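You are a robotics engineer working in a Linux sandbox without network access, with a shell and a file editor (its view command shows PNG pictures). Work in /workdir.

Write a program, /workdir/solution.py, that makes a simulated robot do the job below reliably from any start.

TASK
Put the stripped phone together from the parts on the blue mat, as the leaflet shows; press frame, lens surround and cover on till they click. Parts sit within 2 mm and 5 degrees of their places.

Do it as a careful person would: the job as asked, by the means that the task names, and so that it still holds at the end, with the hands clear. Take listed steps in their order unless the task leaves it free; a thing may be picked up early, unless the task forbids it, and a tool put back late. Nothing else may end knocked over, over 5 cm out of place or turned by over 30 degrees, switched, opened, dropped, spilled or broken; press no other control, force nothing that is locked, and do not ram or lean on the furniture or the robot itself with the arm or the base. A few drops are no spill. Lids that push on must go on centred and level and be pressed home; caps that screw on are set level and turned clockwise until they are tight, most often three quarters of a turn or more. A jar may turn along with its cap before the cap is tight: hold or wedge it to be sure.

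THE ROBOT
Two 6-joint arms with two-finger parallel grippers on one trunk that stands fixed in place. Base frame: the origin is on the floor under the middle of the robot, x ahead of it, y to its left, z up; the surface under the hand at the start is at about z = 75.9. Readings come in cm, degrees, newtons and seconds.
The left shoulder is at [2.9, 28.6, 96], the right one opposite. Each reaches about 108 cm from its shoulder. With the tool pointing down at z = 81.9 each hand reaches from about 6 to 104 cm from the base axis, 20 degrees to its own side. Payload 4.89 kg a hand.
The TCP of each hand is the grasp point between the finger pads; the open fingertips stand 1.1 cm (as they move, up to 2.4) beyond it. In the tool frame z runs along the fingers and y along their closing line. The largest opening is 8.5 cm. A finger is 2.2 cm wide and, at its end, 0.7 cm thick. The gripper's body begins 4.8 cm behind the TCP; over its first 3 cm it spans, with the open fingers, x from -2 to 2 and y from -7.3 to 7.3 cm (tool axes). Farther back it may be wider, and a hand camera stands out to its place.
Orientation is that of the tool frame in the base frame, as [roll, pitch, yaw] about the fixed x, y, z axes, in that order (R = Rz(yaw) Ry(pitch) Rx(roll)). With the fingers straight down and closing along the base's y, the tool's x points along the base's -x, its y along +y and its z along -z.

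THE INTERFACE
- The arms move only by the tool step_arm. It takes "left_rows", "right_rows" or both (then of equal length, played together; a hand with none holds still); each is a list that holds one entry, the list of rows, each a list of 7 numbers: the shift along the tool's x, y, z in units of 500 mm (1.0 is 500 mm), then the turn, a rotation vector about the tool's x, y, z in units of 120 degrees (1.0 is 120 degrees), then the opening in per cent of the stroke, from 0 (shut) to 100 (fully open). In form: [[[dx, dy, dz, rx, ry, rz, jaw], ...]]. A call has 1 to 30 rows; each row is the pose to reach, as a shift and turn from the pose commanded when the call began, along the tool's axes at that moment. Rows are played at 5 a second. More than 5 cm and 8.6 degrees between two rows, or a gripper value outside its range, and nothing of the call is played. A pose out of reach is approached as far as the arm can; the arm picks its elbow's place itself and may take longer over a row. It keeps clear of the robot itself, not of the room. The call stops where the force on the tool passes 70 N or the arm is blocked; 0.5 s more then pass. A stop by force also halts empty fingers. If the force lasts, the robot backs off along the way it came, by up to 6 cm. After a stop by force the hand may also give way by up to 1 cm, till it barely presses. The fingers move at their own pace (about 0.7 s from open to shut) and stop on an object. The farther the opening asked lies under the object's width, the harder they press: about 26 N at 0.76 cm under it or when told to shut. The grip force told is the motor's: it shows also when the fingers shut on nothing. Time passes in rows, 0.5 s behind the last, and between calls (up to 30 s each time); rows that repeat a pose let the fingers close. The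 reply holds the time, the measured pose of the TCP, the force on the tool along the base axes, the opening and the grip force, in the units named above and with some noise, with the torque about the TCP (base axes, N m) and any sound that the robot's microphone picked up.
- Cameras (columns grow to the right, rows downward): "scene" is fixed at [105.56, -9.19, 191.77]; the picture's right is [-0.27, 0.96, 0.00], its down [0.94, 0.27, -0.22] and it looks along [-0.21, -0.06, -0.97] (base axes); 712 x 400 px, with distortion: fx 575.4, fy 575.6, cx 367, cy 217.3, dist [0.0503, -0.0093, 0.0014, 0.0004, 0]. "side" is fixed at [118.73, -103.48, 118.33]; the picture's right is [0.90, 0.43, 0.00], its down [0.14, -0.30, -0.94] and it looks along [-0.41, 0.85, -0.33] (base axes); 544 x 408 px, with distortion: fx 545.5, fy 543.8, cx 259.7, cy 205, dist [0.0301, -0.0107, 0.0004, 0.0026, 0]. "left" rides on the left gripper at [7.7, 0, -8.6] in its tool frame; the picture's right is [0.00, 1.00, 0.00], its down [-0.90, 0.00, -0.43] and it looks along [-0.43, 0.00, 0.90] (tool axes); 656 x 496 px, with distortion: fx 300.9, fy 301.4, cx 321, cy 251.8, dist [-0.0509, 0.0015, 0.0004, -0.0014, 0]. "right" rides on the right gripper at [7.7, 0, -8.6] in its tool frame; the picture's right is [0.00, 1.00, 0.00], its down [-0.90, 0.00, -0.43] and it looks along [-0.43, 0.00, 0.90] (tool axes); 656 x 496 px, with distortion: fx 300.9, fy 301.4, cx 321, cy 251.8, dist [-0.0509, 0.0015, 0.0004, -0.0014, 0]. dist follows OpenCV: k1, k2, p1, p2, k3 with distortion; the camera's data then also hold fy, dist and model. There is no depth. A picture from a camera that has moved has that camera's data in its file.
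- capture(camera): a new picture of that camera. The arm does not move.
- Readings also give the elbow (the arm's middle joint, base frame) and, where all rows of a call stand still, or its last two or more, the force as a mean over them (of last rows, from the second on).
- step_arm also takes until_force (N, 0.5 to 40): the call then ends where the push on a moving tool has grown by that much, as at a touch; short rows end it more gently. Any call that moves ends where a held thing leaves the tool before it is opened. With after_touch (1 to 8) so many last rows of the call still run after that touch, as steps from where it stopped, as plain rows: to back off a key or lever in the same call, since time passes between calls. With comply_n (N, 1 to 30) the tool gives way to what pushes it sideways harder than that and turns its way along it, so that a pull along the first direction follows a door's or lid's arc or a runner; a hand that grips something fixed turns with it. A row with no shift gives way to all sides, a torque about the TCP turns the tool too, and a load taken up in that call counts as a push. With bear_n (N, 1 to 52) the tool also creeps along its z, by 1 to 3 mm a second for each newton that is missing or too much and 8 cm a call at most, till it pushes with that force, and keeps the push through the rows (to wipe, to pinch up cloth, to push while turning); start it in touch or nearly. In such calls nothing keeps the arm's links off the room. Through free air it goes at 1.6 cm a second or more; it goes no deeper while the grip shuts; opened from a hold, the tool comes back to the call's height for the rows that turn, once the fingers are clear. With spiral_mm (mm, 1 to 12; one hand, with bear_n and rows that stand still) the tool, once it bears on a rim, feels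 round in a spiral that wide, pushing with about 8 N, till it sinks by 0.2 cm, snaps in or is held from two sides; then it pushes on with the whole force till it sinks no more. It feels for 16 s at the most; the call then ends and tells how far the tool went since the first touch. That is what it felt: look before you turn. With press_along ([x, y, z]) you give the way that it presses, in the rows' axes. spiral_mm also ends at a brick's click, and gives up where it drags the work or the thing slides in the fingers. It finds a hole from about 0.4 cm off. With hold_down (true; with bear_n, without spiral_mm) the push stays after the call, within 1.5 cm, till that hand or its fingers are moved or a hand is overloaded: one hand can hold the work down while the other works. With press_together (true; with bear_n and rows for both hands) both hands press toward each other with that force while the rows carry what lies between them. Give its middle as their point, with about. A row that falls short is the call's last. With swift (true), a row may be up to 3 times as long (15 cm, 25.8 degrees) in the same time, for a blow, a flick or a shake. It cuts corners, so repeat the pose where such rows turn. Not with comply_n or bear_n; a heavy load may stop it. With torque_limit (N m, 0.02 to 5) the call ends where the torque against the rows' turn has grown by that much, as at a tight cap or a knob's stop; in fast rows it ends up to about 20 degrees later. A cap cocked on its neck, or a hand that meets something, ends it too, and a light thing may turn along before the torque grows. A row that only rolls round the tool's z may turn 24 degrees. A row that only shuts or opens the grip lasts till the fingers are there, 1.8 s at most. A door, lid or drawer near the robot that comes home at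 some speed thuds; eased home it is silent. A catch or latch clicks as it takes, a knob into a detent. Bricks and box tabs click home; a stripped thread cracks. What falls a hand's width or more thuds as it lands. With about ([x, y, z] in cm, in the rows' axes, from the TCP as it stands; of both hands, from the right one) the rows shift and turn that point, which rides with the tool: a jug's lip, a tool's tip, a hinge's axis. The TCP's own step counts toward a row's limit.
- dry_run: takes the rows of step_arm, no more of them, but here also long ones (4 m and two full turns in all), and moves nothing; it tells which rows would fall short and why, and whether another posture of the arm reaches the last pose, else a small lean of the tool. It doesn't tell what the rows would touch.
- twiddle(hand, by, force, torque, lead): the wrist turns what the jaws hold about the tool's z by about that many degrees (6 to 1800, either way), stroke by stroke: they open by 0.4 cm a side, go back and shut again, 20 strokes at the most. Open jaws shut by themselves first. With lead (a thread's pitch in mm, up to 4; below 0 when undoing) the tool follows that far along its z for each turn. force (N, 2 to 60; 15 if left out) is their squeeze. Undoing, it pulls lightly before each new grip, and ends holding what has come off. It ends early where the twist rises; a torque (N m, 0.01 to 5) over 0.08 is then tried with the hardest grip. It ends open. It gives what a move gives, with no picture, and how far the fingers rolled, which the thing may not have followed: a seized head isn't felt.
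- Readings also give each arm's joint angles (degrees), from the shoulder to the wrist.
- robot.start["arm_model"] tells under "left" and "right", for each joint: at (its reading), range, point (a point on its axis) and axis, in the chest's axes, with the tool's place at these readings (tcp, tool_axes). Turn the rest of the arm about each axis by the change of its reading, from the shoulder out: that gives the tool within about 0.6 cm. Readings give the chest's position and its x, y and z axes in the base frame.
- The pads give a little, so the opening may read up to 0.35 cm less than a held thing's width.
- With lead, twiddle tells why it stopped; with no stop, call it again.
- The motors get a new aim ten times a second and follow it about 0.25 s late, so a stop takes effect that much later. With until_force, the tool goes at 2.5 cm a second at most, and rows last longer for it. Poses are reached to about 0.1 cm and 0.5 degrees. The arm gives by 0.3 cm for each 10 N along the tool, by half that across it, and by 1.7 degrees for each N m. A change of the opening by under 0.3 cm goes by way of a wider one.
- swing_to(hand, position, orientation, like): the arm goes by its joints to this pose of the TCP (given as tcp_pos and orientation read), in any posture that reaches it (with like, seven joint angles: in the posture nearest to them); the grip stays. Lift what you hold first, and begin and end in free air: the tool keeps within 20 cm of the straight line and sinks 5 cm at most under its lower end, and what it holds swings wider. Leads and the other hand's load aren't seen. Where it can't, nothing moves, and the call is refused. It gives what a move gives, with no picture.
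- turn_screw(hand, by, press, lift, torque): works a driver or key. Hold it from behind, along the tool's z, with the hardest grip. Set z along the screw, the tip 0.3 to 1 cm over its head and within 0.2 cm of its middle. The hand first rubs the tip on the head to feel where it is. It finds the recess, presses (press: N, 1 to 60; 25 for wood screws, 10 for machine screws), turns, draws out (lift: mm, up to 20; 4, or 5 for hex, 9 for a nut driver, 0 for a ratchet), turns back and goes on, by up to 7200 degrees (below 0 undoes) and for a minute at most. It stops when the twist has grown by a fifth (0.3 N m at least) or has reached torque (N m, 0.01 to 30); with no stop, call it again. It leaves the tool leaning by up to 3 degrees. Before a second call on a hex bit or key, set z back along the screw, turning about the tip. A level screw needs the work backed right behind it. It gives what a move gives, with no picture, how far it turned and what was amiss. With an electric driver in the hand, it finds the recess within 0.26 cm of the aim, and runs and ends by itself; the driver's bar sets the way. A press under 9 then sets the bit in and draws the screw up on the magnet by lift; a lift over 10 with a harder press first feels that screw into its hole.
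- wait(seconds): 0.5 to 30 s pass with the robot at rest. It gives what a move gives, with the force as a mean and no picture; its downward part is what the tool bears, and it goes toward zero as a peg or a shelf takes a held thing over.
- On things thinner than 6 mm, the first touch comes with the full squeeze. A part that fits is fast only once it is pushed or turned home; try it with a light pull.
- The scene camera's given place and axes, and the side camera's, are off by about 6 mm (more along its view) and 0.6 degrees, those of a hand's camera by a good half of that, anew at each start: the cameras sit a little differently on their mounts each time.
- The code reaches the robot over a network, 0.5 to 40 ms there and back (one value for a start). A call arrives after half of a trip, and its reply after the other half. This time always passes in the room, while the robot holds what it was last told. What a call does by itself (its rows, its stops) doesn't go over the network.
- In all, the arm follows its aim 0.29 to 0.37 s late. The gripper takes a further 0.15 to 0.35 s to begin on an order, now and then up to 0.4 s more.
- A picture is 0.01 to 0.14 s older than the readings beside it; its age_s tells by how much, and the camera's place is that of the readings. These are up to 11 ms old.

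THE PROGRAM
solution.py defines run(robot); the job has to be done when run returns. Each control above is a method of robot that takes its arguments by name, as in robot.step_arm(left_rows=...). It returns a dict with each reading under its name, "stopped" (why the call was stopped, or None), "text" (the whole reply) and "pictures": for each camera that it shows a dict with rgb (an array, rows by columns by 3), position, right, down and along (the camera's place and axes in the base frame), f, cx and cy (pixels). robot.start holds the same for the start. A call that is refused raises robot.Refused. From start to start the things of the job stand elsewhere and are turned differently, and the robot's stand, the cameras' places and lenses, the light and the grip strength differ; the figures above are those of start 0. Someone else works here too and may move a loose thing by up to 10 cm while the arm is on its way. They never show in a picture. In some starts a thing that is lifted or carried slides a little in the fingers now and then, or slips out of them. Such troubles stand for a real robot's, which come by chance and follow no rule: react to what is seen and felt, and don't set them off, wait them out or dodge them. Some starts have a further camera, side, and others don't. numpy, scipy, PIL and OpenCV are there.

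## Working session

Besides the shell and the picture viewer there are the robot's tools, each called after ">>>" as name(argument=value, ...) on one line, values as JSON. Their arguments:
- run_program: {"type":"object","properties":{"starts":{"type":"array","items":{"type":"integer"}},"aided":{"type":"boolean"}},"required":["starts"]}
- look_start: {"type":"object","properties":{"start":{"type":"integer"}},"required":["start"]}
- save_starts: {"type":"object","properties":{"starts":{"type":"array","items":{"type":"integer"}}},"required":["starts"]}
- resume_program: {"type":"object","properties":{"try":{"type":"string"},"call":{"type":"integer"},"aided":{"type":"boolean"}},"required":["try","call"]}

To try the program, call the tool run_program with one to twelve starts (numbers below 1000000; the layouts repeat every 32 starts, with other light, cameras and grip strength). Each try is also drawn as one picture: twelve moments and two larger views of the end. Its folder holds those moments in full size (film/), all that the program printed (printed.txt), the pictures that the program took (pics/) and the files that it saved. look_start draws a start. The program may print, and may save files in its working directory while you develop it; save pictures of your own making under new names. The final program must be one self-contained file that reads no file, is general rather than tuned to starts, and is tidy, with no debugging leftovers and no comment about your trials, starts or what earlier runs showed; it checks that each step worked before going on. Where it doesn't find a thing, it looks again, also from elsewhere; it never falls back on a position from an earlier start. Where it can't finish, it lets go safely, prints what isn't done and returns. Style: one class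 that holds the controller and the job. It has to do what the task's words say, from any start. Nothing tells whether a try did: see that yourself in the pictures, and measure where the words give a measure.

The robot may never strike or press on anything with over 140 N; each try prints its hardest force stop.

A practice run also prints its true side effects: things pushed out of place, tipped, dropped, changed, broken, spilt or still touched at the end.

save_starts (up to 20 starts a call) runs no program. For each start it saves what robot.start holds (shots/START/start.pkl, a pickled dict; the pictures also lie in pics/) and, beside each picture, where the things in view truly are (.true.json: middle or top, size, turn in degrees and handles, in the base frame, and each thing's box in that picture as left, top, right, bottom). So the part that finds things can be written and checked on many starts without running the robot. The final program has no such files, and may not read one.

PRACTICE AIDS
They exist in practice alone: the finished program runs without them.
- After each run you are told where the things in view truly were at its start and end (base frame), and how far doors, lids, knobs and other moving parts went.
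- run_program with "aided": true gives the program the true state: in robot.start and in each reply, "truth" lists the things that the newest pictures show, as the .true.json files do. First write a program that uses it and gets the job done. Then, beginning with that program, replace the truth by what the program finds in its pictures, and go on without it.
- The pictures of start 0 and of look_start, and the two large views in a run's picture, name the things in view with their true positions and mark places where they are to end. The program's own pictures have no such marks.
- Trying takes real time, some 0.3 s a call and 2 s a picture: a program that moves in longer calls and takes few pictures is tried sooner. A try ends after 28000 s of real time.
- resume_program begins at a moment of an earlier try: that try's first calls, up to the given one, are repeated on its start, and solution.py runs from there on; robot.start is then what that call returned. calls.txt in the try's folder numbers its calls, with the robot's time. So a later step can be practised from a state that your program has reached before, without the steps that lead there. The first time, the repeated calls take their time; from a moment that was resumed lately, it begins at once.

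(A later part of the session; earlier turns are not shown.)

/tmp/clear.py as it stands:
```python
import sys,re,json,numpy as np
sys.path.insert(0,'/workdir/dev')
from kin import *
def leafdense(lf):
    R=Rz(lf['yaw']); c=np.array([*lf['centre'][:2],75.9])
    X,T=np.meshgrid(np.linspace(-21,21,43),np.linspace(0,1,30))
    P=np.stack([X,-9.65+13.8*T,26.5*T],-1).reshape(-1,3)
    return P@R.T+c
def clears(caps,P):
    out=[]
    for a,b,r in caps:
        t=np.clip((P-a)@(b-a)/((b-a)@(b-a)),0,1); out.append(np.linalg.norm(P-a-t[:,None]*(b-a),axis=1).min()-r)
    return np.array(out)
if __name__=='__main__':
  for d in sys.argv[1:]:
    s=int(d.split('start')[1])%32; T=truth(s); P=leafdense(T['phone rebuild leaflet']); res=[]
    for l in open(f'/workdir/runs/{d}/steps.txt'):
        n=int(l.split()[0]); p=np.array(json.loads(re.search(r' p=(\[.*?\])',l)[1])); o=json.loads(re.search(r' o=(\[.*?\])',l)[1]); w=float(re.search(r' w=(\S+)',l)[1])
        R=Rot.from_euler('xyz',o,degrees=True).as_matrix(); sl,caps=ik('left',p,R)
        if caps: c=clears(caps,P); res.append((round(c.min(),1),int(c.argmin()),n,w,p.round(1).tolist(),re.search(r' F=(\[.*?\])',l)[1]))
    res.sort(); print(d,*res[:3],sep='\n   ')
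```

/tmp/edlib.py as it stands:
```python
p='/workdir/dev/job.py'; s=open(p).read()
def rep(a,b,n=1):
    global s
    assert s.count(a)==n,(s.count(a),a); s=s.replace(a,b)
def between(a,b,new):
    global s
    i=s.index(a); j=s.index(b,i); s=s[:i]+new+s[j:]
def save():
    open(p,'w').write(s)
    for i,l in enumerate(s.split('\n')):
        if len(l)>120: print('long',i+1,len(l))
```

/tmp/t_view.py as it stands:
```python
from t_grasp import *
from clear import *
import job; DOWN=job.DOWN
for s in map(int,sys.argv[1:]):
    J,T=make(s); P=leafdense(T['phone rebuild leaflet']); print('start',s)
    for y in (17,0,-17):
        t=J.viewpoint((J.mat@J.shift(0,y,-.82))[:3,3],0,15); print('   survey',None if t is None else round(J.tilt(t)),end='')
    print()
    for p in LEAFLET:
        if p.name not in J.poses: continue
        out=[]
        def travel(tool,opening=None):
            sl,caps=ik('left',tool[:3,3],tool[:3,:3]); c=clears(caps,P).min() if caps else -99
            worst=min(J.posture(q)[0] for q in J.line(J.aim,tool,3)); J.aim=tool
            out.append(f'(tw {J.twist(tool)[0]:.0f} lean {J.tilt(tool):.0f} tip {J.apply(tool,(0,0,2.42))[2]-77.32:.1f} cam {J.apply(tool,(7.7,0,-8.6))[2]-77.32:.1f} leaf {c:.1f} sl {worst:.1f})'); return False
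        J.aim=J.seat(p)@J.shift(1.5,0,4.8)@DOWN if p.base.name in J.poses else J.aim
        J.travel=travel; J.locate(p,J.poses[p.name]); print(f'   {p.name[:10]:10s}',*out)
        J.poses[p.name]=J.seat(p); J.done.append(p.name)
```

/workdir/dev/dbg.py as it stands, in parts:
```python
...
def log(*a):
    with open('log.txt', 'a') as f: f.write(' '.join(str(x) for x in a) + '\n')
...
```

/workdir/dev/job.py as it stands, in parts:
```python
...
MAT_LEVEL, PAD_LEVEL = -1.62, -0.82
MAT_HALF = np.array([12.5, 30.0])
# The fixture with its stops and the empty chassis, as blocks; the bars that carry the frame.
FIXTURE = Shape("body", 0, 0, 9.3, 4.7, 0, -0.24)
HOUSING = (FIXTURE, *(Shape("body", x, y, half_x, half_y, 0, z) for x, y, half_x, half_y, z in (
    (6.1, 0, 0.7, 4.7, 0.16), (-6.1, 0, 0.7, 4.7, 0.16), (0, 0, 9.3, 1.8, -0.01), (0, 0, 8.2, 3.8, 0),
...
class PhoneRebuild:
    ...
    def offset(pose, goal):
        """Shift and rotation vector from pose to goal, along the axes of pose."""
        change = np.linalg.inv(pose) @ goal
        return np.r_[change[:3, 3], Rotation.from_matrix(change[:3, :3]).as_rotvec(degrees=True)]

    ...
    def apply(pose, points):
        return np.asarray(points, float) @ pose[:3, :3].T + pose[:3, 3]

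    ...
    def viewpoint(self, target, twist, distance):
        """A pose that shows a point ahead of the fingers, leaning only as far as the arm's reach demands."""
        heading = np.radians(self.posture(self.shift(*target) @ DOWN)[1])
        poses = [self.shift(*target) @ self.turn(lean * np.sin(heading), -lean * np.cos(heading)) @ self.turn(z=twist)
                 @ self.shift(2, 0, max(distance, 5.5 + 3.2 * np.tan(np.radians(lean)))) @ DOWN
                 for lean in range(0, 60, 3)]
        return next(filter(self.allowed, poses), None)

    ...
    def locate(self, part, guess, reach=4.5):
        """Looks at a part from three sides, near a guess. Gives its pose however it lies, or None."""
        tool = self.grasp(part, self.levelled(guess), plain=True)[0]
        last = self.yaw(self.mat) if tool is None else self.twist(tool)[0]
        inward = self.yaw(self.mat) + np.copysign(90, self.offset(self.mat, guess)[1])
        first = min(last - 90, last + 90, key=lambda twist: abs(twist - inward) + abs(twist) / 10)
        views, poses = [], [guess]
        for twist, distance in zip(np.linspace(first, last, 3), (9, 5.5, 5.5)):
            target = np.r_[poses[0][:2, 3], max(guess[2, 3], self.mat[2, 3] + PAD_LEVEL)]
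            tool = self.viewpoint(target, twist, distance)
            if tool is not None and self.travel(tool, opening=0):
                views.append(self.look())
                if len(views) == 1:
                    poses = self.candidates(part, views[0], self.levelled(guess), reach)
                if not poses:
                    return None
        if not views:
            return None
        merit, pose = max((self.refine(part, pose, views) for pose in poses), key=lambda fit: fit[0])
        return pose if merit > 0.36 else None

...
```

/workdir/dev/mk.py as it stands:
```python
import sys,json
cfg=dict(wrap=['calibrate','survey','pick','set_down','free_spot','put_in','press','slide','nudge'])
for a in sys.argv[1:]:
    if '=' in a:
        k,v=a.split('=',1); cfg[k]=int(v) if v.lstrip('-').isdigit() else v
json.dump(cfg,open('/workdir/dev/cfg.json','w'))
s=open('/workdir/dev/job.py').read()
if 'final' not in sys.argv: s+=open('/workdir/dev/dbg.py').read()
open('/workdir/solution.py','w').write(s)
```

```bash
cd /tmp; cat > ed3.py <<'EOF'
from edlib import *
rep('''            target = np.r_[poses[0][:2, 3], max(guess[2, 3], self.mat[2, 3] + PAD_LEVEL)]
            tool = self.viewpoint(target, twist, distance)
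''','''            x, y = self.offset(self.mat, poses[0])[:2]
            target = x, np.clip(y, 5.2 - MAT_HALF[1], MAT_HALF[1] - 5.2), max(self.offset(self.mat, guess)[2], PAD_LEVEL)
            tool = self.viewpoint(self.apply(self.mat, target), twist, distance)
'''.replace('''            x, y = self.offset(self.mat, poses[0])[:2]
            target = x, np.clip(y, 5.2 - MAT_HALF[1], MAT_HALF[1] - 5.2), max(self.offset(self.mat, guess)[2], PAD_LEVEL)
''','''            target = np.clip(self.offset(self.mat, poses[0])[:3], (-20, -VIEW_HALF, PAD_LEVEL), (20, VIEW_HALF, 0.4))
'''))
rep("MAT_HALF = np.array([12.5, 30.0])\n","MAT_HALF = np.array([12.5, 30.0])\n# How far from the middle of the mat the hand may turn round with room to spare.\nVIEW_HALF = 24.8\n")
save()
EOF
python3 ed3.py; python3 t_view.py 19 | grep -E "vibr|loud|small"; cd /workdir; python3 dev/mk.py; cat > /tmp/brief.sh <<'EOF'
#!/bin/bash
# usage: brief.sh RUN [starts]
cd /workdir/runs; r=$1; shift
for d in $(if [ $# -gt 0 ]; then for s in "$@"; do echo ${r}_start$s; done; else ls -d ${r}_start*; fi); do echo "#### $d"
grep -E "INSTALL|LOST|PICK|PUT_IN|PRESS |SLIDE|SET_DOWN|TEXT|locate.*None|SURVEY|Traceback|NUDGE" $d/log.txt | sed -E 's/^ *\[[0-9]+\] *//; s/np.float64\((-?[0-9]\.[0-9]{2})[0-9e-]*\)/\1/; s/np\.//g; s/logic board|small camera|large camera|socket board|vibration motor|loudspeaker|battery|inner frame|lens surround|cover//; s/ +-> +/ /; s/=== INSTALL +t ([0-9]+).*/|\1:/; s/TEXT None heard: //; s/TEXT stopped in row ([0-9]+).{13}: (.{20}).*/<\2>/; s/TEXT None left hand out of reach.*/<reach>/; s/PICK True/P/; s/PICK False/p-FAIL/; s/PUT_IN True/I/; s/PUT_IN False/i/; s/SET_DOWN None/D/; s/SLIDE None/S/; s/PRESS \((.*), True_?\)/\1/; s/PRESS \((.*), False_?\)/\1!/; s/SURVEY None/survey/; s/locate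 None None/notfound/; s/!!! LOST +\[ *([-0-9.]+) +([-0-9.]+).*/LOST(\1,\2)/' | tr '\n' ' ' | cut -c1-1200; echo; done
EOF
chmod +x /tmp/brief.sh; /tmp/brief.sh 018 5 1
```

```text
   small came (tw -90 lean 0 tip 6.6 cam 17.6 leaf 6.6 sl 1.0) (tw -45 lean 3 tip 3.3 cam 14.0 leaf 7.6 sl 1.2) (tw 0 lean 0 tip 3.1 cam 14.1 leaf 7.8 sl 1.0)
   vibration  (tw -90 lean 0 tip 6.6 cam 17.6 leaf 3.6 sl 11.5) (tw -45 lean 0 tip 3.1 cam 14.1 leaf 1.3 sl 11.4) (tw 0 lean 0 tip 3.1 cam 14.1 leaf 2.6 sl 11.5)
   loudspeake (tw -90 lean 0 tip 6.6 cam 17.6 leaf 4.1 sl 6.0) (tw -45 lean 0 tip 3.1 cam 14.1 leaf 4.7 sl 5.7) (tw -0 lean 0 tip 3.1 cam 14.1 leaf 5.9 sl 5.8)
#### 018_start5
survey |45: P I 0.02 |131: P I 0.03 |180: P I 0.01 |232: P I 0.06 |296: P I -0.00 |350: P I 0.03 |404: P I 0.04 |455: P <the held thing left > LOST(-0.095,1.661) i P snap I 0.03 |553: P I snap 0.05 |616: P I snap 0.07! S 0.06 

#### 018_start1
survey |47: P I 0.06 |121: P i D P I 0.08! S 0.06 |235: P i D P I 0.02 |328: TEXT stopped in row 4 (left hand): the held thing left the tool; the commanded pose is now the measured one stopped in row 4 (left hand): the held thing left the tool; the commanded pose is now the measured one LOST(2.598,-20.777) p-FAIL P I 0.04 |419: P I 0.01 |479: P I 0.03 |546: P I 0.03 |603: P snap I 0.03 |667: P I snap 0.06 |715: P I snap 0.05 
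```

>>> run_program(starts=[10,25,2,0,19,13,9,3,14,7], aided=true)

```text
start 10: the program ran to its end; ended at 1024 s after 581 calls; force stops 0; side effects: none; picture: runs/019_start10/film.png
truly, at the start (base frame, cm): logic board middle [90.6, -4.0, 77.5], turned -90.0 degrees; large camera middle [91.3, -11.8, 77.5], turned -90.0 degrees; small camera middle [91.3, -16.8, 77.5], turned -90.0 degrees; socket board middle [85.3, -11.8, 77.5], turned -90.0 degrees; phone loudspeaker middle [85.3, -17.3, 77.5], turned -90.0 degrees; vibration motor middle [78.3, -17.3, 77.5], turned -90.0 degrees; phone battery middle [80.3, -3.5, 77.5], turned -90.0 degrees; inner frame middle [82.8, 21.8, 77.6], turned -90.0 degrees; lens surround middle [78.3, -11.8, 77.5], turned -90.0 degrees; teal phone cover middle [84.6, 33.3, 77.4], turned -90.0 degrees; phone chassis middle [82.8, 9.0, 78.2], turned -90.0 degrees; blue repair mat middle [82.8, 9.0, 77.1], turned -90.0 degrees; phone rebuild leaflet middle [75.1, -49.1, 89.2], turned -103.0 degrees
truly, at the end (base frame, cm): logic board middle [88.5, 8.9, 78.3], turned -90.0 degrees; large camera middle [89.4, 10.9, 78.4], turned -91.0 degrees; small camera middle [87.7, 10.9, 78.4], turned -90.0 degrees; socket board middle [76.2, 8.5, 78.3], turned -90.0 degrees; phone loudspeaker middle [76.2, 11.2, 78.3], turned -90.0 degrees; vibration motor middle [76.8, 6.2, 78.3], turned -90.0 degrees; phone battery middle [82.0, 8.9, 78.3], turned -90.0 degrees; inner frame middle [82.8, 8.9, 78.4], turned -90.0 degrees; lens surround middle [88.6, 10.9, 78.8], turned -90.0 degrees; teal phone cover middle [82.8, 8.9, 78.8], turned -90.0 degrees; phone chassis middle [82.8, 8.9, 78.2], turned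 -90.0 degrees; blue repair mat middle [82.8, 9.0, 77.1], turned -90.0 degrees; screw tray middle [102.5, 25.0, 76.6], turned -86.0 degrees; solder reel middle [107.2, 15.0, 77.1], turned -90.0 degrees; phone rebuild leaflet middle [75.1, -49.1, 89.2], turned -103.0 degrees; jar lid middle [102.0, 42.5, 82.1], turned -90.0 degrees
truly, parts that move: glue remover switch slides from 0 (shut) to 6 (open) mm: 0 at the start, 0 to 0 on the way, 0 at the end; screwdriver swivel turns from 0 (shut) to 360 (open) degrees: 0 at the start, 0 to 0 on the way, 0 at the end; glue remover rod turns from 0 (shut) to 360 (open) degrees: 0 at the start, 0 to 0 on the way, 0 at the end
The phone is put together.
calls 581 clock 1024.4 catches 3 real 1706s

start 25: the program ran to its end; ended at 1189 s after 510 calls; force stops 0; side effects: none; picture: runs/019_start25/film.png
truly, at the start (base frame, cm): logic board middle [90.6, -9.0, 77.5], turned -90.0 degrees; large camera middle [91.3, -16.8, 77.5], turned -90.0 degrees; small camera middle [91.3, -21.8, 77.5], turned -90.0 degrees; socket board middle [85.3, -16.8, 77.5], turned -90.0 degrees; phone loudspeaker middle [85.3, -22.3, 77.5], turned -90.0 degrees; vibration motor middle [78.3, -22.3, 77.5], turned -90.0 degrees; phone battery middle [80.3, -8.5, 77.5], turned -90.0 degrees; inner frame middle [82.8, 16.8, 77.6], turned -90.0 degrees; lens surround middle [78.3, -16.8, 77.5], turned -90.0 degrees; teal phone cover middle [84.6, 28.3, 77.4], turned -90.0 degrees; phone rebuild leaflet middle [75.8, -52.2, 89.2], turned -100.0 degrees; phone chassis middle [82.8, 4.0, 78.2], turned -90.0 degrees; blue repair mat middle [82.8, 4.0, 77.1], turned -90.0 degrees
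truly, at the end (base frame, cm): logic board middle [88.7, 3.6, 78.3], turned -90.0 degrees; large camera middle [91.7, -17.1, 77.5], turned -90.0 degrees; small camera middle [87.9, 5.6, 78.4], turned -90.0 degrees; socket board middle [85.7, -17.2, 77.5], turned -90.0 degrees; phone loudspeaker middle [85.7, -22.7, 77.5], turned -90.0 degrees; vibration motor middle [78.7, -22.7, 77.5], turned -90.0 degrees; phone battery middle [80.6, -8.9, 77.5], turned -91.0 degrees; inner frame middle [83.1, 16.4, 77.6], turned -90.0 degrees; lens surround middle [78.7, -17.2, 77.5], turned -90.0 degrees; teal phone cover middle [84.8, 27.9, 77.4], turned -90.0 degrees; phone chassis middle [83.0, 3.6, 78.2], turned -90.0 degrees; blue repair mat middle [83.1, 3.6, 77.1], turned -90.0 degrees; phone rebuild leaflet middle [75.8, -52.2, 89.2], turned -100.0 degrees; screw tray middle [102.5, 20.0, 76.6], turned -86.0 degrees; solder reel middle [107.2, 10.0, 77.1], turned -90.0 degrees; jar lid middle [102.0, 37.5, 82.1], turned -90.0 degrees
truly, parts that move: glue remover switch slides from 0 (shut) to 6 (open) mm: 0 at the start, 0 to 0 on the way, 0 at the end; screwdriver swivel turns from 0 (shut) to 360 (open) degrees: 0 at the start, 0 to 0 on the way, 0 at the end; glue remover rod turns from 0 (shut) to 360 (open) degrees: 0 at the start, 0 to 0 on the way, 0 at the end
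Not in place: large camera, socket board, vibration motor, loudspeaker, battery, inner frame, lens surround, cover.
calls 510 clock 1189.1 catches 0 real 2032s

start 2: the program ran to its end; ended at 1074 s after 599 calls; force stops 0; side effects: none; picture: runs/019_start2/film.png
truly, at the start (base frame, cm): logic board middle [85.6, -9.0, 77.5], turned -90.0 degrees; large camera middle [86.3, -16.8, 77.5], turned -90.0 degrees; small camera middle [86.3, -21.8, 77.5], turned -90.0 degrees; socket board middle [80.3, -16.8, 77.5], turned -90.0 degrees; phone loudspeaker middle [80.3, -22.3, 77.5], turned -90.0 degrees; vibration motor middle [73.3, -22.3, 77.5], turned -90.0 degrees; phone battery middle [75.3, -8.5, 77.5], turned -90.0 degrees; inner frame middle [77.8, 16.8, 77.6], turned -90.0 degrees; lens surround middle [73.3, -16.8, 77.5], turned -90.0 degrees; teal phone cover middle [79.6, 28.3, 77.4], turned -90.0 degrees; phone rebuild leaflet middle [71.2, -54.1, 89.2], turned -99.0 degrees; phone chassis middle [77.8, 4.0, 78.2], turned -90.0 degrees; blue repair mat middle [77.8, 4.0, 77.1], turned -90.0 degrees; electric glue remover middle [93.3, -32.2, 77.2], turned -38.0 degrees
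truly, at the end (base frame, cm): logic board middle [83.6, 4.0, 78.3], turned -90.0 degrees; large camera middle [86.3, -16.8, 77.5], turned -90.0 degrees; small camera middle [82.7, 6.0, 78.4], turned -90.0 degrees; socket board middle [71.3, 3.5, 78.3], turned -90.0 degrees; phone loudspeaker middle [71.3, 6.3, 78.3], turned -91.0 degrees; vibration motor middle [71.8, 1.2, 78.3], turned -89.0 degrees; phone battery middle [77.0, 3.9, 78.3], turned -90.0 degrees; inner frame middle [77.9, 4.0, 78.4], turned -90.0 degrees; lens surround middle [83.6, 6.0, 78.8], turned -91.0 degrees; teal phone cover middle [77.9, 4.0, 78.8], turned -90.0 degrees; phone chassis middle [77.9, 4.0, 78.2], turned -90.0 degrees; blue repair mat middle [77.8, 4.0, 77.1], turned -90.0 degrees; phone rebuild leaflet middle [71.2, -54.1, 89.2], turned -99.0 degrees; screw tray middle [97.5, 20.0, 76.6], turned -86.0 degrees; solder reel middle [102.2, 10.0, 77.1], turned -90.0 degrees; jar lid middle [97.0, 37.5, 82.1], turned -90.0 degrees
truly, parts that move: glue remover switch slides from 0 (shut) to 6 (open) mm: 0 at the start, 0 to 0 on the way, 0 at the end; screwdriver swivel turns from 0 (shut) to 360 (open) degrees: 0 at the start, 0 to 0 on the way, 0 at the end; glue remover rod turns from 0 (shut) to 360 (open) degrees: 0 at the start, 0 to 0 on the way, 0 at the end
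The phone is put together.
calls 599 clock 1074.1 catches 3 real 1871s

start 0: the program ran to its end; ended at 952 s after 542 calls; force stops 0; side effects: none; picture: runs/019_start0/film.png
truly, at the start (base frame, cm): logic board middle [85.6, -4.0, 77.5], turned -90.0 degrees; large camera middle [86.3, -11.8, 77.5], turned -90.0 degrees; small camera middle [86.3, -16.8, 77.5], turned -90.0 degrees; socket board middle [80.3, -11.8, 77.5], turned -90.0 degrees; phone loudspeaker middle [80.3, -17.3, 77.5], turned -90.0 degrees; vibration motor middle [73.3, -17.3, 77.5], turned -90.0 degrees; phone battery middle [75.3, -3.5, 77.5], turned -90.0 degrees; inner frame middle [77.8, 21.8, 77.6], turned -90.0 degrees; lens surround middle [73.3, -11.8, 77.5], turned -90.0 degrees; teal phone cover middle [79.6, 33.3, 77.4], turned -90.0 degrees; phone rebuild leaflet middle [70.4, -48.6, 89.2], turned -101.0 degrees; phone chassis middle [77.8, 9.0, 78.2], turned -90.0 degrees; blue repair mat middle [77.8, 9.0, 77.1], turned -90.0 degrees; electric glue remover middle [93.3, -27.2, 77.2], turned -38.0 degrees; opened phone middle [96.1, -40.2, 76.6], turned -9.0 degrees
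truly, at the end (base frame, cm): logic board middle [83.6, 9.0, 78.3], turned -90.0 degrees; large camera middle [84.4, 11.1, 78.4], turned -90.0 degrees; small camera middle [82.7, 11.0, 78.4], turned -90.0 degrees; socket board middle [71.3, 8.6, 78.3], turned -90.0 degrees; phone loudspeaker middle [71.2, 11.3, 78.3], turned -90.0 degrees; vibration motor middle [71.8, 6.3, 78.3], turned -91.0 degrees; phone battery middle [76.9, 9.0, 78.3], turned -90.0 degrees; inner frame middle [77.8, 9.0, 78.4], turned -90.0 degrees; lens surround middle [83.5, 11.0, 78.8], turned -90.0 degrees; teal phone cover middle [77.8, 9.0, 78.8], turned -90.0 degrees; phone chassis middle [77.8, 9.0, 78.2], turned -90.0 degrees; blue repair mat middle [77.8, 9.0, 77.1], turned -90.0 degrees; phone rebuild leaflet middle [70.4, -48.6, 89.2], turned -101.0 degrees; screw tray middle [97.5, 25.0, 76.6], turned -86.0 degrees; solder reel middle [102.2, 15.0, 77.1], turned -90.0 degrees; electric glue remover middle [93.3, -27.2, 77.2], turned -38.0 degrees
truly, parts that move: glue remover switch slides from 0 (shut) to 6 (open) mm: 0 at the start, 0 to 0 on the way, 0 at the end; screwdriver swivel turns from 0 (shut) to 360 (open) degrees: 0 at the start, 0 to 0 on the way, 0 at the end; glue remover rod turns from 0 (shut) to 360 (open) degrees: 0 at the start, 0 to 0 on the way, 0 at the end
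The phone is put together.
calls 542 clock 952.0 catches 3 real 1627s

start 19: the program ran to its end; ended at 643 s after 308 calls; force stops 0; side effects: none; picture: runs/019_start19/film.png
truly, at the start (base frame, cm): logic board middle [80.6, 6.0, 77.5], turned -90.0 degrees; large camera middle [81.3, -1.8, 77.5], turned -90.0 degrees; small camera middle [81.3, -6.8, 77.5], turned -90.0 degrees; socket board middle [75.3, -1.8, 77.5], turned -90.0 degrees; phone loudspeaker middle [75.3, -7.3, 77.5], turned -90.0 degrees; vibration motor middle [68.3, -7.3, 77.5], turned -90.0 degrees; phone battery middle [70.3, 6.5, 77.5], turned -90.0 degrees; inner frame middle [72.8, 31.8, 77.6], turned -90.0 degrees; lens surround middle [68.3, -1.8, 77.5], turned -90.0 degrees; teal phone cover middle [74.6, 43.3, 77.4], turned -90.0 degrees; phone rebuild leaflet middle [65.8, -35.7, 89.2], turned -103.0 degrees; phone chassis middle [72.8, 19.0, 78.2], turned -90.0 degrees; blue repair mat middle [72.8, 19.0, 77.1], turned -90.0 degrees
truly, at the end (base frame, cm): logic board middle [78.4, 19.1, 78.3], turned -90.0 degrees; large camera middle [81.0, -1.7, 77.5], turned -90.0 degrees; small camera middle [82.5, 12.4, 76.7], turned -98.0 degrees; socket board middle [75.1, -1.7, 77.5], turned -91.0 degrees; phone loudspeaker middle [75.1, -7.2, 77.5], turned -91.0 degrees; vibration motor middle [68.4, -7.2, 77.5], turned -90.0 degrees; phone battery middle [70.3, 6.6, 77.5], turned -90.0 degrees; inner frame middle [72.8, 31.9, 77.6], turned -90.0 degrees; lens surround middle [68.4, -1.7, 77.5], turned -90.0 degrees; teal phone cover middle [74.5, 43.4, 77.4], turned -90.0 degrees; phone chassis middle [72.7, 19.1, 78.2], turned -90.0 degrees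; phone rebuild leaflet middle [65.8, -35.7, 89.2], turned -103.0 degrees; blue repair mat middle [72.8, 19.1, 77.1], turned -90.0 degrees; screw tray middle [92.5, 35.0, 76.6], turned -86.0 degrees; solder reel middle [97.2, 25.0, 77.1], turned -90.0 degrees; jar lid middle [92.0, 52.5, 82.1], turned -90.0 degrees
truly, parts that move: glue remover switch slides from 0 (shut) to 6 (open) mm: 0 at the start, 0 to 0 on the way, 0 at the end; screwdriver swivel turns from 0 (shut) to 360 (open) degrees: 0 at the start, 0 to 0 on the way, 0 at the end; glue remover rod turns from 0 (shut) to 360 (open) degrees: 0 at the start, 0 to 0 on the way, 0 at the end
Not in place: small camera, large camera, socket board, vibration motor, loudspeaker, battery, inner frame, lens surround, cover.
calls 308 clock 642.5 catches 0 real 1041s

start 13: the program ran to its end; ended at 654 s after 390 calls; force stops 0; side effects: none; picture: runs/019_start13/film.png
truly, at the start (base frame, cm): logic board middle [85.6, 11.0, 77.5], turned -90.0 degrees; large camera middle [86.3, 3.2, 77.5], turned -90.0 degrees; small camera middle [86.3, -1.8, 77.5], turned -90.0 degrees; socket board middle [80.3, 3.2, 77.5], turned -90.0 degrees; phone loudspeaker middle [80.3, -2.3, 77.5], turned -90.0 degrees; vibration motor middle [73.3, -2.3, 77.5], turned -90.0 degrees; phone battery middle [75.3, 11.5, 77.5], turned -90.0 degrees; inner frame middle [77.8, 36.8, 77.6], turned -90.0 degrees; lens surround middle [73.3, 3.2, 77.5], turned -90.0 degrees; teal phone cover middle [79.6, 48.3, 77.4], turned -90.0 degrees; phone chassis middle [77.8, 24.0, 78.2], turned -90.0 degrees; blue repair mat middle [77.8, 24.0, 77.1], turned -90.0 degrees; phone rebuild leaflet middle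 [69.9, -31.2, 89.2], turned -106.0 degrees; screw tray middle [97.5, 40.0, 76.6], turned -86.0 degrees
truly, at the end (base frame, cm): logic board middle [83.6, 24.0, 78.3], turned -90.0 degrees; large camera middle [84.4, 26.0, 78.4], turned -90.0 degrees; small camera middle [82.6, 26.0, 78.4], turned -90.0 degrees; socket board middle [71.3, 23.5, 78.3], turned -90.0 degrees; phone loudspeaker middle [71.2, 26.3, 78.3], turned -90.0 degrees; vibration motor middle [71.7, 21.2, 78.3], turned -91.0 degrees; phone battery middle [77.0, 24.0, 78.3], turned -90.0 degrees; inner frame middle [77.8, 24.0, 78.4], turned -90.0 degrees; lens surround middle [83.6, 26.0, 78.8], turned -90.0 degrees; teal phone cover middle [77.8, 24.0, 78.8], turned -90.0 degrees; phone chassis middle [77.8, 24.0, 78.2], turned -90.0 degrees; blue repair mat middle [77.8, 24.0, 77.1], turned -90.0 degrees; phone rebuild leaflet middle [69.9, -31.2, 89.2], turned -106.0 degrees; screw tray middle [97.5, 40.0, 76.6], turned -86.0 degrees; solder reel middle [102.2, 30.0, 77.1], turned -90.0 degrees; jar lid middle [97.0, 57.5, 82.1], turned -90.0 degrees
truly, parts that move: glue remover switch slides from 0 (shut) to 6 (open) mm: 0 at the start, 0 to 0 on the way, 0 at the end; screwdriver swivel turns from 0 (shut) to 360 (open) degrees: 0 at the start, 0 to 0 on the way, 0 at the end; glue remover rod turns from 0 (shut) to 360 (open) degrees: 0 at the start, 0 to 0 on the way, 0 at the end
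The phone is put together.
calls 390 clock 653.9 catches 3 real 1097s

start 9: the program ran to its end; ended at 837 s after 480 calls; force stops 0; side effects: none; picture: runs/019_start9/film.png
truly, at the start (base frame, cm): logic board middle [90.6, 6.0, 77.5], turned -90.0 degrees; large camera middle [91.3, -1.8, 77.5], turned -90.0 degrees; small camera middle [91.3, -6.8, 77.5], turned -90.0 degrees; socket board middle [85.3, -1.8, 77.5], turned -90.0 degrees; phone loudspeaker middle [85.3, -7.3, 77.5], turned -90.0 degrees; vibration motor middle [78.3, -7.3, 77.5], turned -90.0 degrees; phone battery middle [80.3, 6.5, 77.5], turned -90.0 degrees; inner frame middle [82.8, 31.8, 77.6], turned -90.0 degrees; lens surround middle [78.3, -1.8, 77.5], turned -90.0 degrees; teal phone cover middle [84.6, 43.3, 77.4], turned -90.0 degrees; phone rebuild leaflet middle [76.4, -35.7, 89.2], turned -104.0 degrees; phone chassis middle [82.8, 19.0, 78.2], turned -90.0 degrees; blue repair mat middle [82.8, 19.0, 77.1], turned -90.0 degrees
truly, at the end (base frame, cm): logic board middle [88.6, 19.0, 78.3], turned -90.0 degrees; large camera middle [89.5, 21.0, 78.4], turned -92.0 degrees; socket board middle [76.3, 18.7, 78.3], turned -90.0 degrees; phone loudspeaker middle [76.2, 21.4, 78.3], turned -91.0 degrees; vibration motor middle [76.8, 16.3, 78.3], turned -89.0 degrees; phone battery middle [82.0, 19.0, 78.3], turned -90.0 degrees; inner frame middle [82.8, 19.0, 78.4], turned -90.0 degrees; lens surround middle [88.6, 21.0, 78.8], turned -90.0 degrees; teal phone cover middle [82.8, 19.0, 78.8], turned -90.0 degrees; phone chassis middle [82.8, 19.0, 78.2], turned -90.0 degrees; blue repair mat middle [82.8, 19.0, 77.1], turned -90.0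 degrees; phone rebuild leaflet middle [76.4, -35.7, 89.2], turned -104.0 degrees; screw tray middle [102.5, 35.0, 76.6], turned -86.0 degrees; solder reel middle [107.2, 25.0, 77.1], turned -90.0 degrees; jar lid middle [102.0, 52.5, 82.1], turned -90.0 degrees
truly, parts that move: glue remover switch slides from 0 (shut) to 6 (open) mm: 0 at the start, 0 to 0 on the way, 0 at the end; screwdriver swivel turns from 0 (shut) to 360 (open) degrees: 0 at the start, 0 to 0 on the way, 0 at the end; glue remover rod turns from 0 (shut) to 360 (open) degrees: 0 at the start, 0 to 0 on the way, 0 at the end
The phone is put together.
calls 480 clock 837.0 catches 3 real 1510s

start 3: the program ran to its end; ended at 908 s after 409 calls; force stops 0; side effects: none; picture: runs/019_start3/film.png
truly, at the start (base frame, cm): logic board middle [80.6, -4.0, 77.5], turned -90.0 degrees; large camera middle [81.3, -11.8, 77.5], turned -90.0 degrees; small camera middle [81.3, -16.8, 77.5], turned -90.0 degrees; socket board middle [75.3, -11.8, 77.5], turned -90.0 degrees; phone loudspeaker middle [75.3, -17.3, 77.5], turned -90.0 degrees; vibration motor middle [68.3, -17.3, 77.5], turned -90.0 degrees; phone battery middle [70.3, -3.5, 77.5], turned -90.0 degrees; inner frame middle [72.8, 21.8, 77.6], turned -90.0 degrees; lens surround middle [68.3, -11.8, 77.5], turned -90.0 degrees; teal phone cover middle [74.6, 33.3, 77.4], turned -90.0 degrees; phone rebuild leaflet middle [64.7, -46.8, 89.2], turned -103.0 degrees; phone chassis middle [72.8, 9.0, 78.2], turned -90.0 degrees; glue remover switch middle [87.8, -26.7, 78.7], slid to 0.0 (shut 0.0, open 0.6); blue repair mat middle [72.8, 9.0, 77.1], turned -90.0 degrees; electric glue remover middle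 [88.3, -27.2, 77.2], turned -38.0 degrees; opened phone middle [91.1, -40.2, 76.6], turned -9.0 degrees
truly, at the end (base frame, cm): logic board middle [78.6, 9.0, 78.3], turned -90.0 degrees; large camera middle [76.9, 1.0, 76.7], turned -90.0 degrees; small camera middle [77.7, 10.9, 78.4], turned -90.0 degrees; socket board middle [75.3, -11.8, 77.5], turned -90.0 degrees; phone loudspeaker middle [75.3, -17.3, 77.5], turned -90.0 degrees; vibration motor middle [68.3, -17.3, 77.5], turned -90.0 degrees; phone battery middle [70.3, -3.5, 77.5], turned -90.0 degrees; inner frame middle [72.8, 21.8, 77.6], turned -90.0 degrees; lens surround middle [68.3, -11.8, 77.5], turned -90.0 degrees; teal phone cover middle [74.6, 33.3, 77.4], turned -90.0 degrees; phone chassis middle [72.9, 8.9, 78.2], turned -90.0 degrees; phone rebuild leaflet middle [64.7, -46.8, 89.2], turned -103.0 degrees; blue repair mat middle [72.8, 9.0, 77.1], turned -90.0 degrees; glue remover switch middle [87.8, -26.7, 78.7], slid to 0.0 (shut 0.0, open 0.6); electric glue remover middle [88.3, -27.2, 77.2], turned -38.0 degrees; opened phone middle [91.1, -40.2, 76.6], turned -9.0 degrees
truly, parts that move: glue remover switch slides from 0 (shut) to 6 (open) mm: 0 at the start, 0 to 0 on the way, 0 at the end; screwdriver swivel turns from 0 (shut) to 360 (open) degrees: 0 at the start, 0 to 0 on the way, 0 at the end; glue remover rod turns from 0 (shut) to 360 (open) degrees: 0 at the start, 0 to 0 on the way, 0 at the end
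Not in place: large camera, socket board, vibration motor, loudspeaker, battery, inner frame, lens surround, cover.
calls 409 clock 908.0 catches 0 real 1607s

start 14: the program ran to its end; ended at 978 s after 545 calls; force stops 0; side effects: none; picture: runs/019_start14/film.png
truly, at the start (base frame, cm): logic board middle [90.6, 1.0, 77.5], turned -90.0 degrees; large camera middle [91.3, -6.8, 77.5], turned -90.0 degrees; small camera middle [91.3, -11.8, 77.5], turned -90.0 degrees; socket board middle [85.3, -6.8, 77.5], turned -90.0 degrees; phone loudspeaker middle [85.3, -12.3, 77.5], turned -90.0 degrees; vibration motor middle [78.3, -12.3, 77.5], turned -90.0 degrees; phone battery middle [80.3, 1.5, 77.5], turned -90.0 degrees; inner frame middle [82.8, 26.8, 77.6], turned -90.0 degrees; lens surround middle [78.3, -6.8, 77.5], turned -90.0 degrees; teal phone cover middle [84.6, 38.3, 77.4], turned -90.0 degrees; phone rebuild leaflet middle [75.6, -45.4, 89.2], turned -103.0 degrees; phone chassis middle [82.8, 14.0, 78.2], turned -90.0 degrees; blue repair mat middle [82.8, 14.0, 77.1], turned -90.0 degrees
truly, at the end (base frame, cm): logic board middle [88.6, 14.0, 78.3], turned -90.0 degrees; large camera middle [91.3, -6.8, 77.5], turned -90.0 degrees; socket board middle [76.2, 13.6, 78.3], turned -90.0 degrees; phone loudspeaker middle [76.2, 16.3, 78.3], turned -90.0 degrees; vibration motor middle [76.8, 11.2, 78.3], turned -90.0 degrees; phone battery middle [82.0, 14.0, 78.3], turned -90.0 degrees; inner frame middle [82.8, 14.0, 78.4], turned -90.0 degrees; lens surround middle [88.6, 16.0, 78.8], turned -90.0 degrees; teal phone cover middle [82.8, 14.0, 78.8], turned -90.0 degrees; phone chassis middle [82.8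, 14.0, 78.2], turned -90.0 degrees; blue repair mat middle [82.8, 14.0, 77.1], turned -90.0 degrees; phone rebuild leaflet middle [75.6, -45.4, 89.2], turned -103.0 degrees; screw tray middle [102.5, 30.0, 76.6], turned -86.0 degrees; solder reel middle [107.2, 20.0, 77.1], turned -90.0 degrees; jar lid middle [102.0, 47.5, 82.1], turned -90.0 degrees
truly, parts that move: glue remover switch slides from 0 (shut) to 6 (open) mm: 0 at the start, 0 to 0 on the way, 0 at the end; screwdriver swivel turns from 0 (shut) to 360 (open) degrees: 0 at the start, 0 to 0 on the way, 0 at the end; glue remover rod turns from 0 (shut) to 360 (open) degrees: 0 at the start, 0 to 0 on the way, 0 at the end
The phone is put together.
calls 545 clock 977.6 catches 3 real 1691s

start 7: the program ran to its end; ended at 711 s after 408 calls; force stops 0; side effects: none; picture: runs/019_start7/film.png
truly, at the start (base frame, cm): logic board middle [80.6, 1.0, 77.5], turned -90.0 degrees; large camera middle [81.3, -6.8, 77.5], turned -90.0 degrees; small camera middle [81.3, -11.8, 77.5], turned -90.0 degrees; socket board middle [75.3, -6.8, 77.5], turned -90.0 degrees; phone loudspeaker middle [75.3, -12.3, 77.5], turned -90.0 degrees; vibration motor middle [68.3, -12.3, 77.5], turned -90.0 degrees; phone battery middle [70.3, 1.5, 77.5], turned -90.0 degrees; inner frame middle [72.8, 26.8, 77.6], turned -90.0 degrees; lens surround middle [68.3, -6.8, 77.5], turned -90.0 degrees; teal phone cover middle [74.6, 38.3, 77.4], turned -90.0 degrees; phone rebuild leaflet middle [64.7, -41.5, 89.2], turned -105.0 degrees; phone chassis middle [72.8, 14.0, 78.2], turned -90.0 degrees; blue repair mat middle [72.8, 14.0, 77.1], turned -90.0 degrees; screw tray middle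 [92.5, 30.0, 76.6], turned -86.0 degrees; jar lid middle [92.0, 47.5, 82.1], turned -90.0 degrees; alcohol jar middle [92.0, 47.5, 79.2], turned -90.0 degrees
truly, at the end (base frame, cm): logic board middle [78.6, 13.9, 78.3], turned -90.0 degrees; large camera middle [79.5, 15.9, 78.4], turned -90.0 degrees; small camera middle [77.7, 15.9, 78.4], turned -90.0 degrees; socket board middle [66.2, 13.6, 78.3], turned -90.0 degrees; phone loudspeaker middle [66.3, 16.4, 78.3], turned -90.0 degrees; vibration motor middle [66.8, 11.3, 78.3], turned -92.0 degrees; phone battery middle [72.0, 14.0, 78.3], turned -90.0 degrees; inner frame middle [72.9, 14.0, 78.4], turned -90.0 degrees; lens surround middle [78.6, 16.0, 78.8], turned -91.0 degrees; teal phone cover middle [72.9, 14.0, 78.8], turned -91.0 degrees; phone chassis middle [72.9, 14.0, 78.2], turned -90.0 degrees; blue repair mat middle [72.8, 14.0, 77.1], turned -90.0 degrees; phone rebuild leaflet middle [64.7, -41.5, 89.2], turned -105.0 degrees; screw tray middle [92.5, 30.0, 76.6], turned -86.0 degrees; solder reel middle [97.2, 20.0, 77.1], turned -90.0 degrees; jar lid middle [92.0, 47.5, 82.1], turned -90.0 degrees
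truly, parts that move: glue remover switch slides from 0 (shut) to 6 (open) mm: 0 at the start, 0 to 0 on the way, 0 at the end; screwdriver swivel turns from 0 (shut) to 360 (open) degrees: 0 at the start, 0 to 0 on the way, 0 at the end; glue remover rod turns from 0 (shut) to 360 (open) degrees: 0 at the start, 0 to 0 on the way, 0 at the end
The phone is put together.
calls 408 clock 711.0 catches 3 real 1177s
```

```bash
/tmp/brief.sh 019; cd /workdir/runs; awk '/INSTALL large/{f=1} /INSTALL socket/{f=0} f' 019_start2/log.txt | grep -v -E "fit logic" | cut -c1-150 | head -60
```

```text
#### 019_start0
survey |37: P I -0.02 |118: P i D P I -0.02 |224: P i D P I -0.03 |331: P I -0.05 |389: P I -0.03 |447: P i D p-FAIL notfound survey P i D P I -0.01 |666: P I 0.14! S -0.03 |740: P <the held thing left > LOST(0.031,0.539) i P snap I -0.02 |828: P snap I -0.03 |892: P I snap -0.02 

#### 019_start10
survey |40: P i D P I 0.01 |181: P i D P I 0.01 |287: P i D P I -0.00 |401: P i D P I -0.01 |523: P i D P I 0.00 |632: P i D P I 0.01 |752: P I 0.00 |800: P snap I 0.01 |863: P i D P I snap 0.00 |961: P I snap 0.00 

#### 019_start13
survey |45: P I -0.03 |118: P I -0.02 |172: P I -0.00 |233: P I -0.02 |287: P I -0.02 |339: P I 0.01 |404: P I -0.02 |456: P I snap -0.03 |522: P I snap 0.01 |595: P I snap 0.00 

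#### 019_start14
survey |38: P i D P I 0.00 |169: P i D TEXT stopped in row 4 (left hand): the held thing left the tool; the commanded pose is now the measured one stopped in row 4 (left hand): the held thing left the tool; the commanded pose is now the measured one LOST(6.253,-4.002) p-FAIL P I -0.01 |306: notfound survey notfound S -0.08 |396: P i D P I -0.03 |502: P I -0.01 |559: P i D P I 0.01 |672: P I -0.00 0.01 -0.00 -0.07 -0.01 0.02 0.01 0.01 |795: P snap I -0.00 |845: P I snap 0.01 |897: P I snap -0.00 

#### 019_start19
survey |40: P I 0.00 |121: P i D TEXT stopped in row 3 (left hand): the held thing left the tool; the commanded pose is now the measured one stopped in row 3 (left hand): the held thing left the tool; the commanded pose is now the measured one p-FAIL p-FAIL p-FAIL survey TEXT stopped in row 4 (left hand): the held thing left the tool; the commanded pose is now the measured one stopped in row 4 (left hand): the held thing left the tool; the commanded pose is now the measured one LOST(6.158,-4.339) p-FAIL P TEXT stopped in row 4 (left hand): the held thing left the tool; the commanded pose is now the measured one stopped in row 4 (left hand): the held thing left the tool; the commanded pose is now the measured one LOST(5.826,-3.019) i p-FAIL p-FAIL survey p-FAIL p-FAIL p-FAIL survey p-FAIL 

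#### 019_start2
survey |42: P i D P I 0.01 |195: P i D P I 0.00 |294: notfound survey notfound S -0.08 |392: P i D P I -0.01 |502: P i D P I 0.00 |611: P i D P I -0.00 |720: TEXT stopped in row 4 (left hand): the held thing left the tool; the commanded pose is now the measured one stopped in row 4 (left hand): the held thing left the tool; the commanded pose is now the measured one LOST(-2.443,-12.511) p-FAIL P I 0.00 |800: P I snap -0.04 |871: P i D P I snap 0.07 |967: P I snap, pop snap -0.00 

#### 019_start25
survey |49: P i D P I -0.01 |181: P i D p-FAIL TEXT stopped in row 4 (left hand): the arm was blocked (forearm on something outside); the commanded pose is now the measured one the left forearm leant on something, up to 75 N | hardest press of base, trunk or arm so far: 75 N | stops so far: 1 | stopped in row 4 (left hand): the arm was blocked (forearm on something outside); the commanded pose is now the measured one p-FAIL TEXT stopped in row 2 (left hand): the arm was blocked (forearm on something outside); the commanded pose is now the measured one the left forearm leant on something, up to 36 N | hardest press of base, trunk or arm so far: 75 N | stops so far: 2 | stopped in row 2 (left hand): the arm was blocked (forearm on something outside); the commanded pose is now the measured one <reach> TEXT None hardest press of base, trunk or arm so far: 75 N | stops so far: 2 TEXT None hardest press of base, trunk or arm so far: 75 N | stops so far: 2 TEXT None hardest press of base, trunk or arm so far: 75 N | stops so far: 2 TEXT None hardest press of base, trunk or arm so far: 75 N | stops so far: 2 TEXT None hardest press of base, trunk or arm so far: 75 N | stops so far: 2 TEXT 

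#### 019_start3
survey |38: P I 0.01 |117: P i D P I 0.01 |220: P i D notfound survey notfound S -0.09! S -0.09! p-FAIL p-FAIL p-FAIL survey notfound survey notfound p-FAIL p-FAIL p-FAIL survey notfound survey notfound p-FAIL p-FAIL p-FAIL survey 

#### 019_start7
survey |43: P I 0.01 |119: P i D P I 0.00 |230: P I 0.02 |298: P I 0.15! S 0.00 |369: P I 0.00 |424: P I 0.00 |481: P I 0.01 |540: P snap I -0.02 |594: P I snap 0.03 |651: P I snap 0.01 

#### 019_start9
survey |46: P I -0.01 |124: P i D P I -0.00 |231: P i D P I 0.01 |336: P I -0.03 |406: P I 0.00 |457: P i D P I 0.00 |572: P I 0.17! S -0.00 |652: P snap I -0.02 |711: P snap pop I snap -0.01 |767: P snap I -0.01 

[161] === INSTALL large camera t 294.9
[164]    TRUTH small camera ([82.6, 6.0, 78.4], -90.0, 0, [78.1, 78.6])
[166]  search large camera 0.25@[  8.9 -21.2  -1.6   0. ]
[166]  search large camera 0.23@[  8.6 -20.8  -0.8   0. ] 0.13@[  8.6 -25.1  -0.8   0. ]
[166]  search large camera 0.21@[  8.4 -20.4  -0.2   0. ] 0.13@[  8.4 -24.6  -0.2   0. ]
[166]  search large camera 0.20@[  8.3 -20.1   0.4   0. ] 0.12@[  8.3 -24.2   0.4   0. ]
[170]  fit large camera v170 n=3 share=0.63 [  8.695 -20.954  -1.191  -2.36   -0.756  -0.978] moved [-0.155  0.236  0.429 -2.36  -0.756 -0.978]
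[170]  fit large camera v170 n=3 share=0.68 [  8.688 -20.918  -1.17    0.     -0.     -1.332] moved [-0.007  0.036  0.021 -0.    -0.    -0.354]
[170]  refine 0.17 [  8.688 -20.918  -1.17    0.     -0.     -1.332]
[170]  fit large camera v170 n=3 share=1.06 [  8.591 -20.741  -0.821   0.577   1.24   -0.8  ] moved [ -0.132   0.152   0.282   1.408 -10.695   7.24 ]
[170]  fit large camera v170 n=3 share=1.08 [  8.599 -20.744  -0.82    0.     -0.     -0.512] moved [ 0.008 -0.003 -0.     0.     0.     0.287]
[170]  refine 0.27 [  8.599 -20.744  -0.82    0.     -0.     -0.512]
[170]  fit large camera v170 n=3 share=1.06 [  8.592 -20.74   -0.82    0.617   1.134  -0.73 ] moved [  0.229  -0.18   -0.323   0.691 -10.866  -0.663]
[170]  fit large camera v170 n=3 share=1.08 [  8.599 -20.744  -0.82    0.     -0.     -0.513] moved [ 0.008 -0.004 -0.     0.     0.     0.218]
[170]  refine 0.27 [  8.599 -20.744  -0.82    0.     -0.     -0.513]
[170]  fit large camera v170 n=3 share=1.08 [  8.599 -20.74   -0.82    0.645  -0.014  -0.501] moved [-0.041  0.03   0.     0.645 -0.014 -0.501]
[170]  fit large camera v170 n=3 share=1.08 [  8.599 -20.744  -0.82    0.     -0.     -0.512] moved [ 0.    -0.004 -0.     0.     0.    -0.011]
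[170]  refine 0.27 [  8.599 -20.744  -0.82    0.     -0.     -0.512]
[170]  fit large camera v170 n=3 share=0.87 [  8.603 -20.716  -0.703  17.493   0.868  -1.26 ] moved [-0.107  0.278  0.383  5.493  0.729 -1.34 ]
[170]  fit large camera v170 n=3 share=1.08 [  8.599 -20.744  -0.82    0.     -0.     -0.517] moved [-0.003 -0.028 -0.     0.     0.     0.753]
[170]  refine 0.27 [  8.599 -20.744  -0.82    0.     -0.     -0.517]
[170]  fit large camera v170 n=3 share=1.08 [  8.608 -20.74   -0.819   0.669  -1.336  -0.211] moved [-0.109  0.17   0.301  0.644 10.664 -0.281]
[170]  fit large camera v170 n=3 share=1.08 [  8.599 -20.744  -0.82    0.     -0.     -0.498] moved [-0.009 -0.004 -0.     0.     0.    -0.287]
[170]  refine 0.27 [  8.599 -20.744  -0.82    0.     -0.     -0.498]
[170]  fit large camera v170 n=3 share=1.08 [  8.599 -20.738  -0.819   0.971  -0.064  -0.489] moved [  0.099  -0.317  -0.334 -11.029  -0.115  -0.48 ]
[170]  fit large camera v170 n=3 share=1.08 [  8.599 -20.744  -0.82    0.     -0.     -0.508] moved [-0.    -0.006 -0.     0.     0.    -0.019]
[170]  refine 0.27 [  8.599 -20.744  -0.82    0.     -0.     -0.508]
[170]  fit large camera v170 n=3 share=1.05 [  8.586 -20.741  -0.821   0.456   2.107  -0.945] moved [ -0.054   0.163   0.251   2.173 -21.808   7.068]
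[170]  fit large camera v170 n=3 share=1.08 [  8.599 -20.744  -0.82    0.     -0.     -0.514] moved [ 0.014 -0.003 -0.     0.     0.     0.431]
[170]  refine 0.27 [  8.599 -20.744  -0.82    0.     -0.     -0.514]
[170] locate large camera -> None None
[177]  search inner frame 0.62@[ 0.  12.8 -0.8 -0. ] 0.35@[ 1.7 24.  -0.8 -0. ] 0.27@[   3.9   12.8   -0.8 -180. ]
[177]  search inner frame 0.67@[ 0.  12.9 -0.8 -0. ] 0.29@[ 0.3  0.  -0.8 -0. ] 0.27@[   3.9   12.6   -0.8 -176. ]
[177]  search inner frame 0.29@[  -8.1  -25.4   -0.8 -180. ] 0.25@[ -3.6 -25.4  -0.8  -0. ] 0.24@[  7.8 -20.9  -0.8  88. ]
[177]  search cover 0.72@[ 2.  24.3 -0.8 -0. ] 0.37@[ 0.3 12.8 -0.8 -0. ] 0.37@[  -3.6   24.3   -0.8 -180. ]
[177]  search cover 0.47@[ 0.3 13.2 -0.8 -0. ] 0.37@[-3.6 13.2 -0.8 -0. ] 0.31@[   1.1  -12.    -0.8 -180. ]
[177]  search cover 0.32@[  -3.6  -25.7   -0.8 -180. ] 0.31@[  8.1 -21.2  -0.8 -92. ] 0.28@[   4.5  -25.7   -0.8 -180. ]
[177]  search battery 0.22@[-0.5 12.1 -0.8 -0. ] 0.20@[-8.8 25.1 -0.8 90. ] 0.20@[-3.4 25.1 -0.8 90. ]
[177]  search battery 0.68@[ -2.3 -12.5  -0.8  -0. ] 0.26@[  -0.8    0.    -0.8 -180. ] 0.26@[-2.6 12.7 -0.8 90. ]
[177]  search battery 0.74@[ -2.3 -12.6  -0.8  -0. ] 0.26@[ -8.6 -32.1  -0.8 175. ] 0.23@[ -5.5 -12.6  -0.8   5. ]
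[177]  search socket board 0.28@[-6.5  2.2 -0.8 90. ] 0.24@[   5.1   11.8   -0.8 -180. ] 0.24@[  4.9  15.   -0.8 175. ]
[177]  search socket board 0.31@[-6.4  2.5 -0.8 90. ] 0.27@[-3.3  2.2 -0.8 90. ] 0.25@[ 6.3 15.  -0.8 90. ]
[177]  search socket board 0.40@[  2.7 -20.8  -0.8  -0. ] 0.25@[ -6.3  -2.1  -0.8 -90. ] 0.23@[  2.2  -2.1  -0.8 -90. ]
[177]  search lens surround 0.28@[ 6.1  2.  -0.8 -5. ] 0.28@[  6.   14.8  -0.8 175. ] 0.20@[   7.4   26.2   -0.8 -180. ]
[177]  search lens surround 0.53@[ 6.1  2.  -0.8 -0. ] 0.25@[   6.    15.    -0.8 -180. ] 0.22@[  0.1 -13.6  -0.8  90. ]
[177]  search lens surround 0.59@[ -4.3 -20.7  -0.8  -0. ] 0.23@[ -4.7 -10.8  -0.8  -0. ] 0.22@[  0.1 -11.5  -0.8 -90. ]
[177]  search loudspeaker 0.28@[-6.2  2.1 -0.8 -0. ] 0.19@[ 5.4 14.8 -0.8 -0. ] 0.19@[  7.    2.   -0.8 -90. ]
[177]  search loudspeaker 0.25@[  -6.7    2.1   -0.8 -180. ] 0.25@[ -3.7   1.8  -0.8 -90. ] 0.25@[-3.7 -1.8 -0.8 90. ]
[177]  search loudspeaker 0.66@[  2.6 -26.3  -0.8  -0. ] 0.26@[ -3.8 -20.8  -0.8  -0. ] 0.24@[ -4.3 -26.   -0.8 -90. ]
[177]  search large camera 0.41@[ 5.4 12.4 -0.8 -0. ] 0.40@[ 5.4 11.2 -0.8 -0. ] 0.36@[ 6.9  2.  -0.8 -0. ]
[177]  search large camera 0.78@[ 7.   2.  -0.8 -0. ] 0.42@[ 5.4 11.3 -0.8 -0. ] 0.42@[ 5.4 12.5 -0.8 -0. ]
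[177]  search large camera 0.53@[  8.6 -20.8  -0.8  -0. ] 0.45@[-5.9 -2.5 -0.8 -0. ] 0.32@[ 6.6 -3.9 -0.8 -0. ]
[177]  search vibration motor 0.32@[13.   7.1 -0.8 -0. ] 0.31@[-8.6  2.6 -0.8 -0. ] 0.27@[13.1 25.8 -0.8 -0. ]
[177]  search vibration motor 0.52@[-3.5  1.5 -0.8 -0. ] 0.43@[ 2.2  1.5 -0.8 -0. ] 0.42@[-7.2 -2.8 -0.8 -0. ]
[177]  search vibration motor 0.42@[-8.6 -2.6 -0.8 -0. ] 0.35@[-7.1 -2.5 -0.8 -0. ] 0.34@[ -4.3 -26.3  -0.8  -0. ]
[177] SURVEY  -> None
[179]  search large camera 0.26@[  8.9 -21.2  -1.6   0. ] 0.12@[  8.6 -25.3  -1.6  24. ] 0.12@[ 12.6 -16.5  -1.6   0. ]
[179]  search large camera 0.23@[  8.6 -20.8  -0.8   0. ] 0.13@[  8.6 -25.1  -0.8   0. ]
[179]  search large camera 0.21@[  8.5 -20.4  -0.2   0. ] 0.13@[  8.4 -24.6  -0.2   0. ]
[179]  search large camera 0.20@[  8.3 -20.1   0.4   0. ] 0.12@[  8.3 -24.2   0.4   0. ]
```

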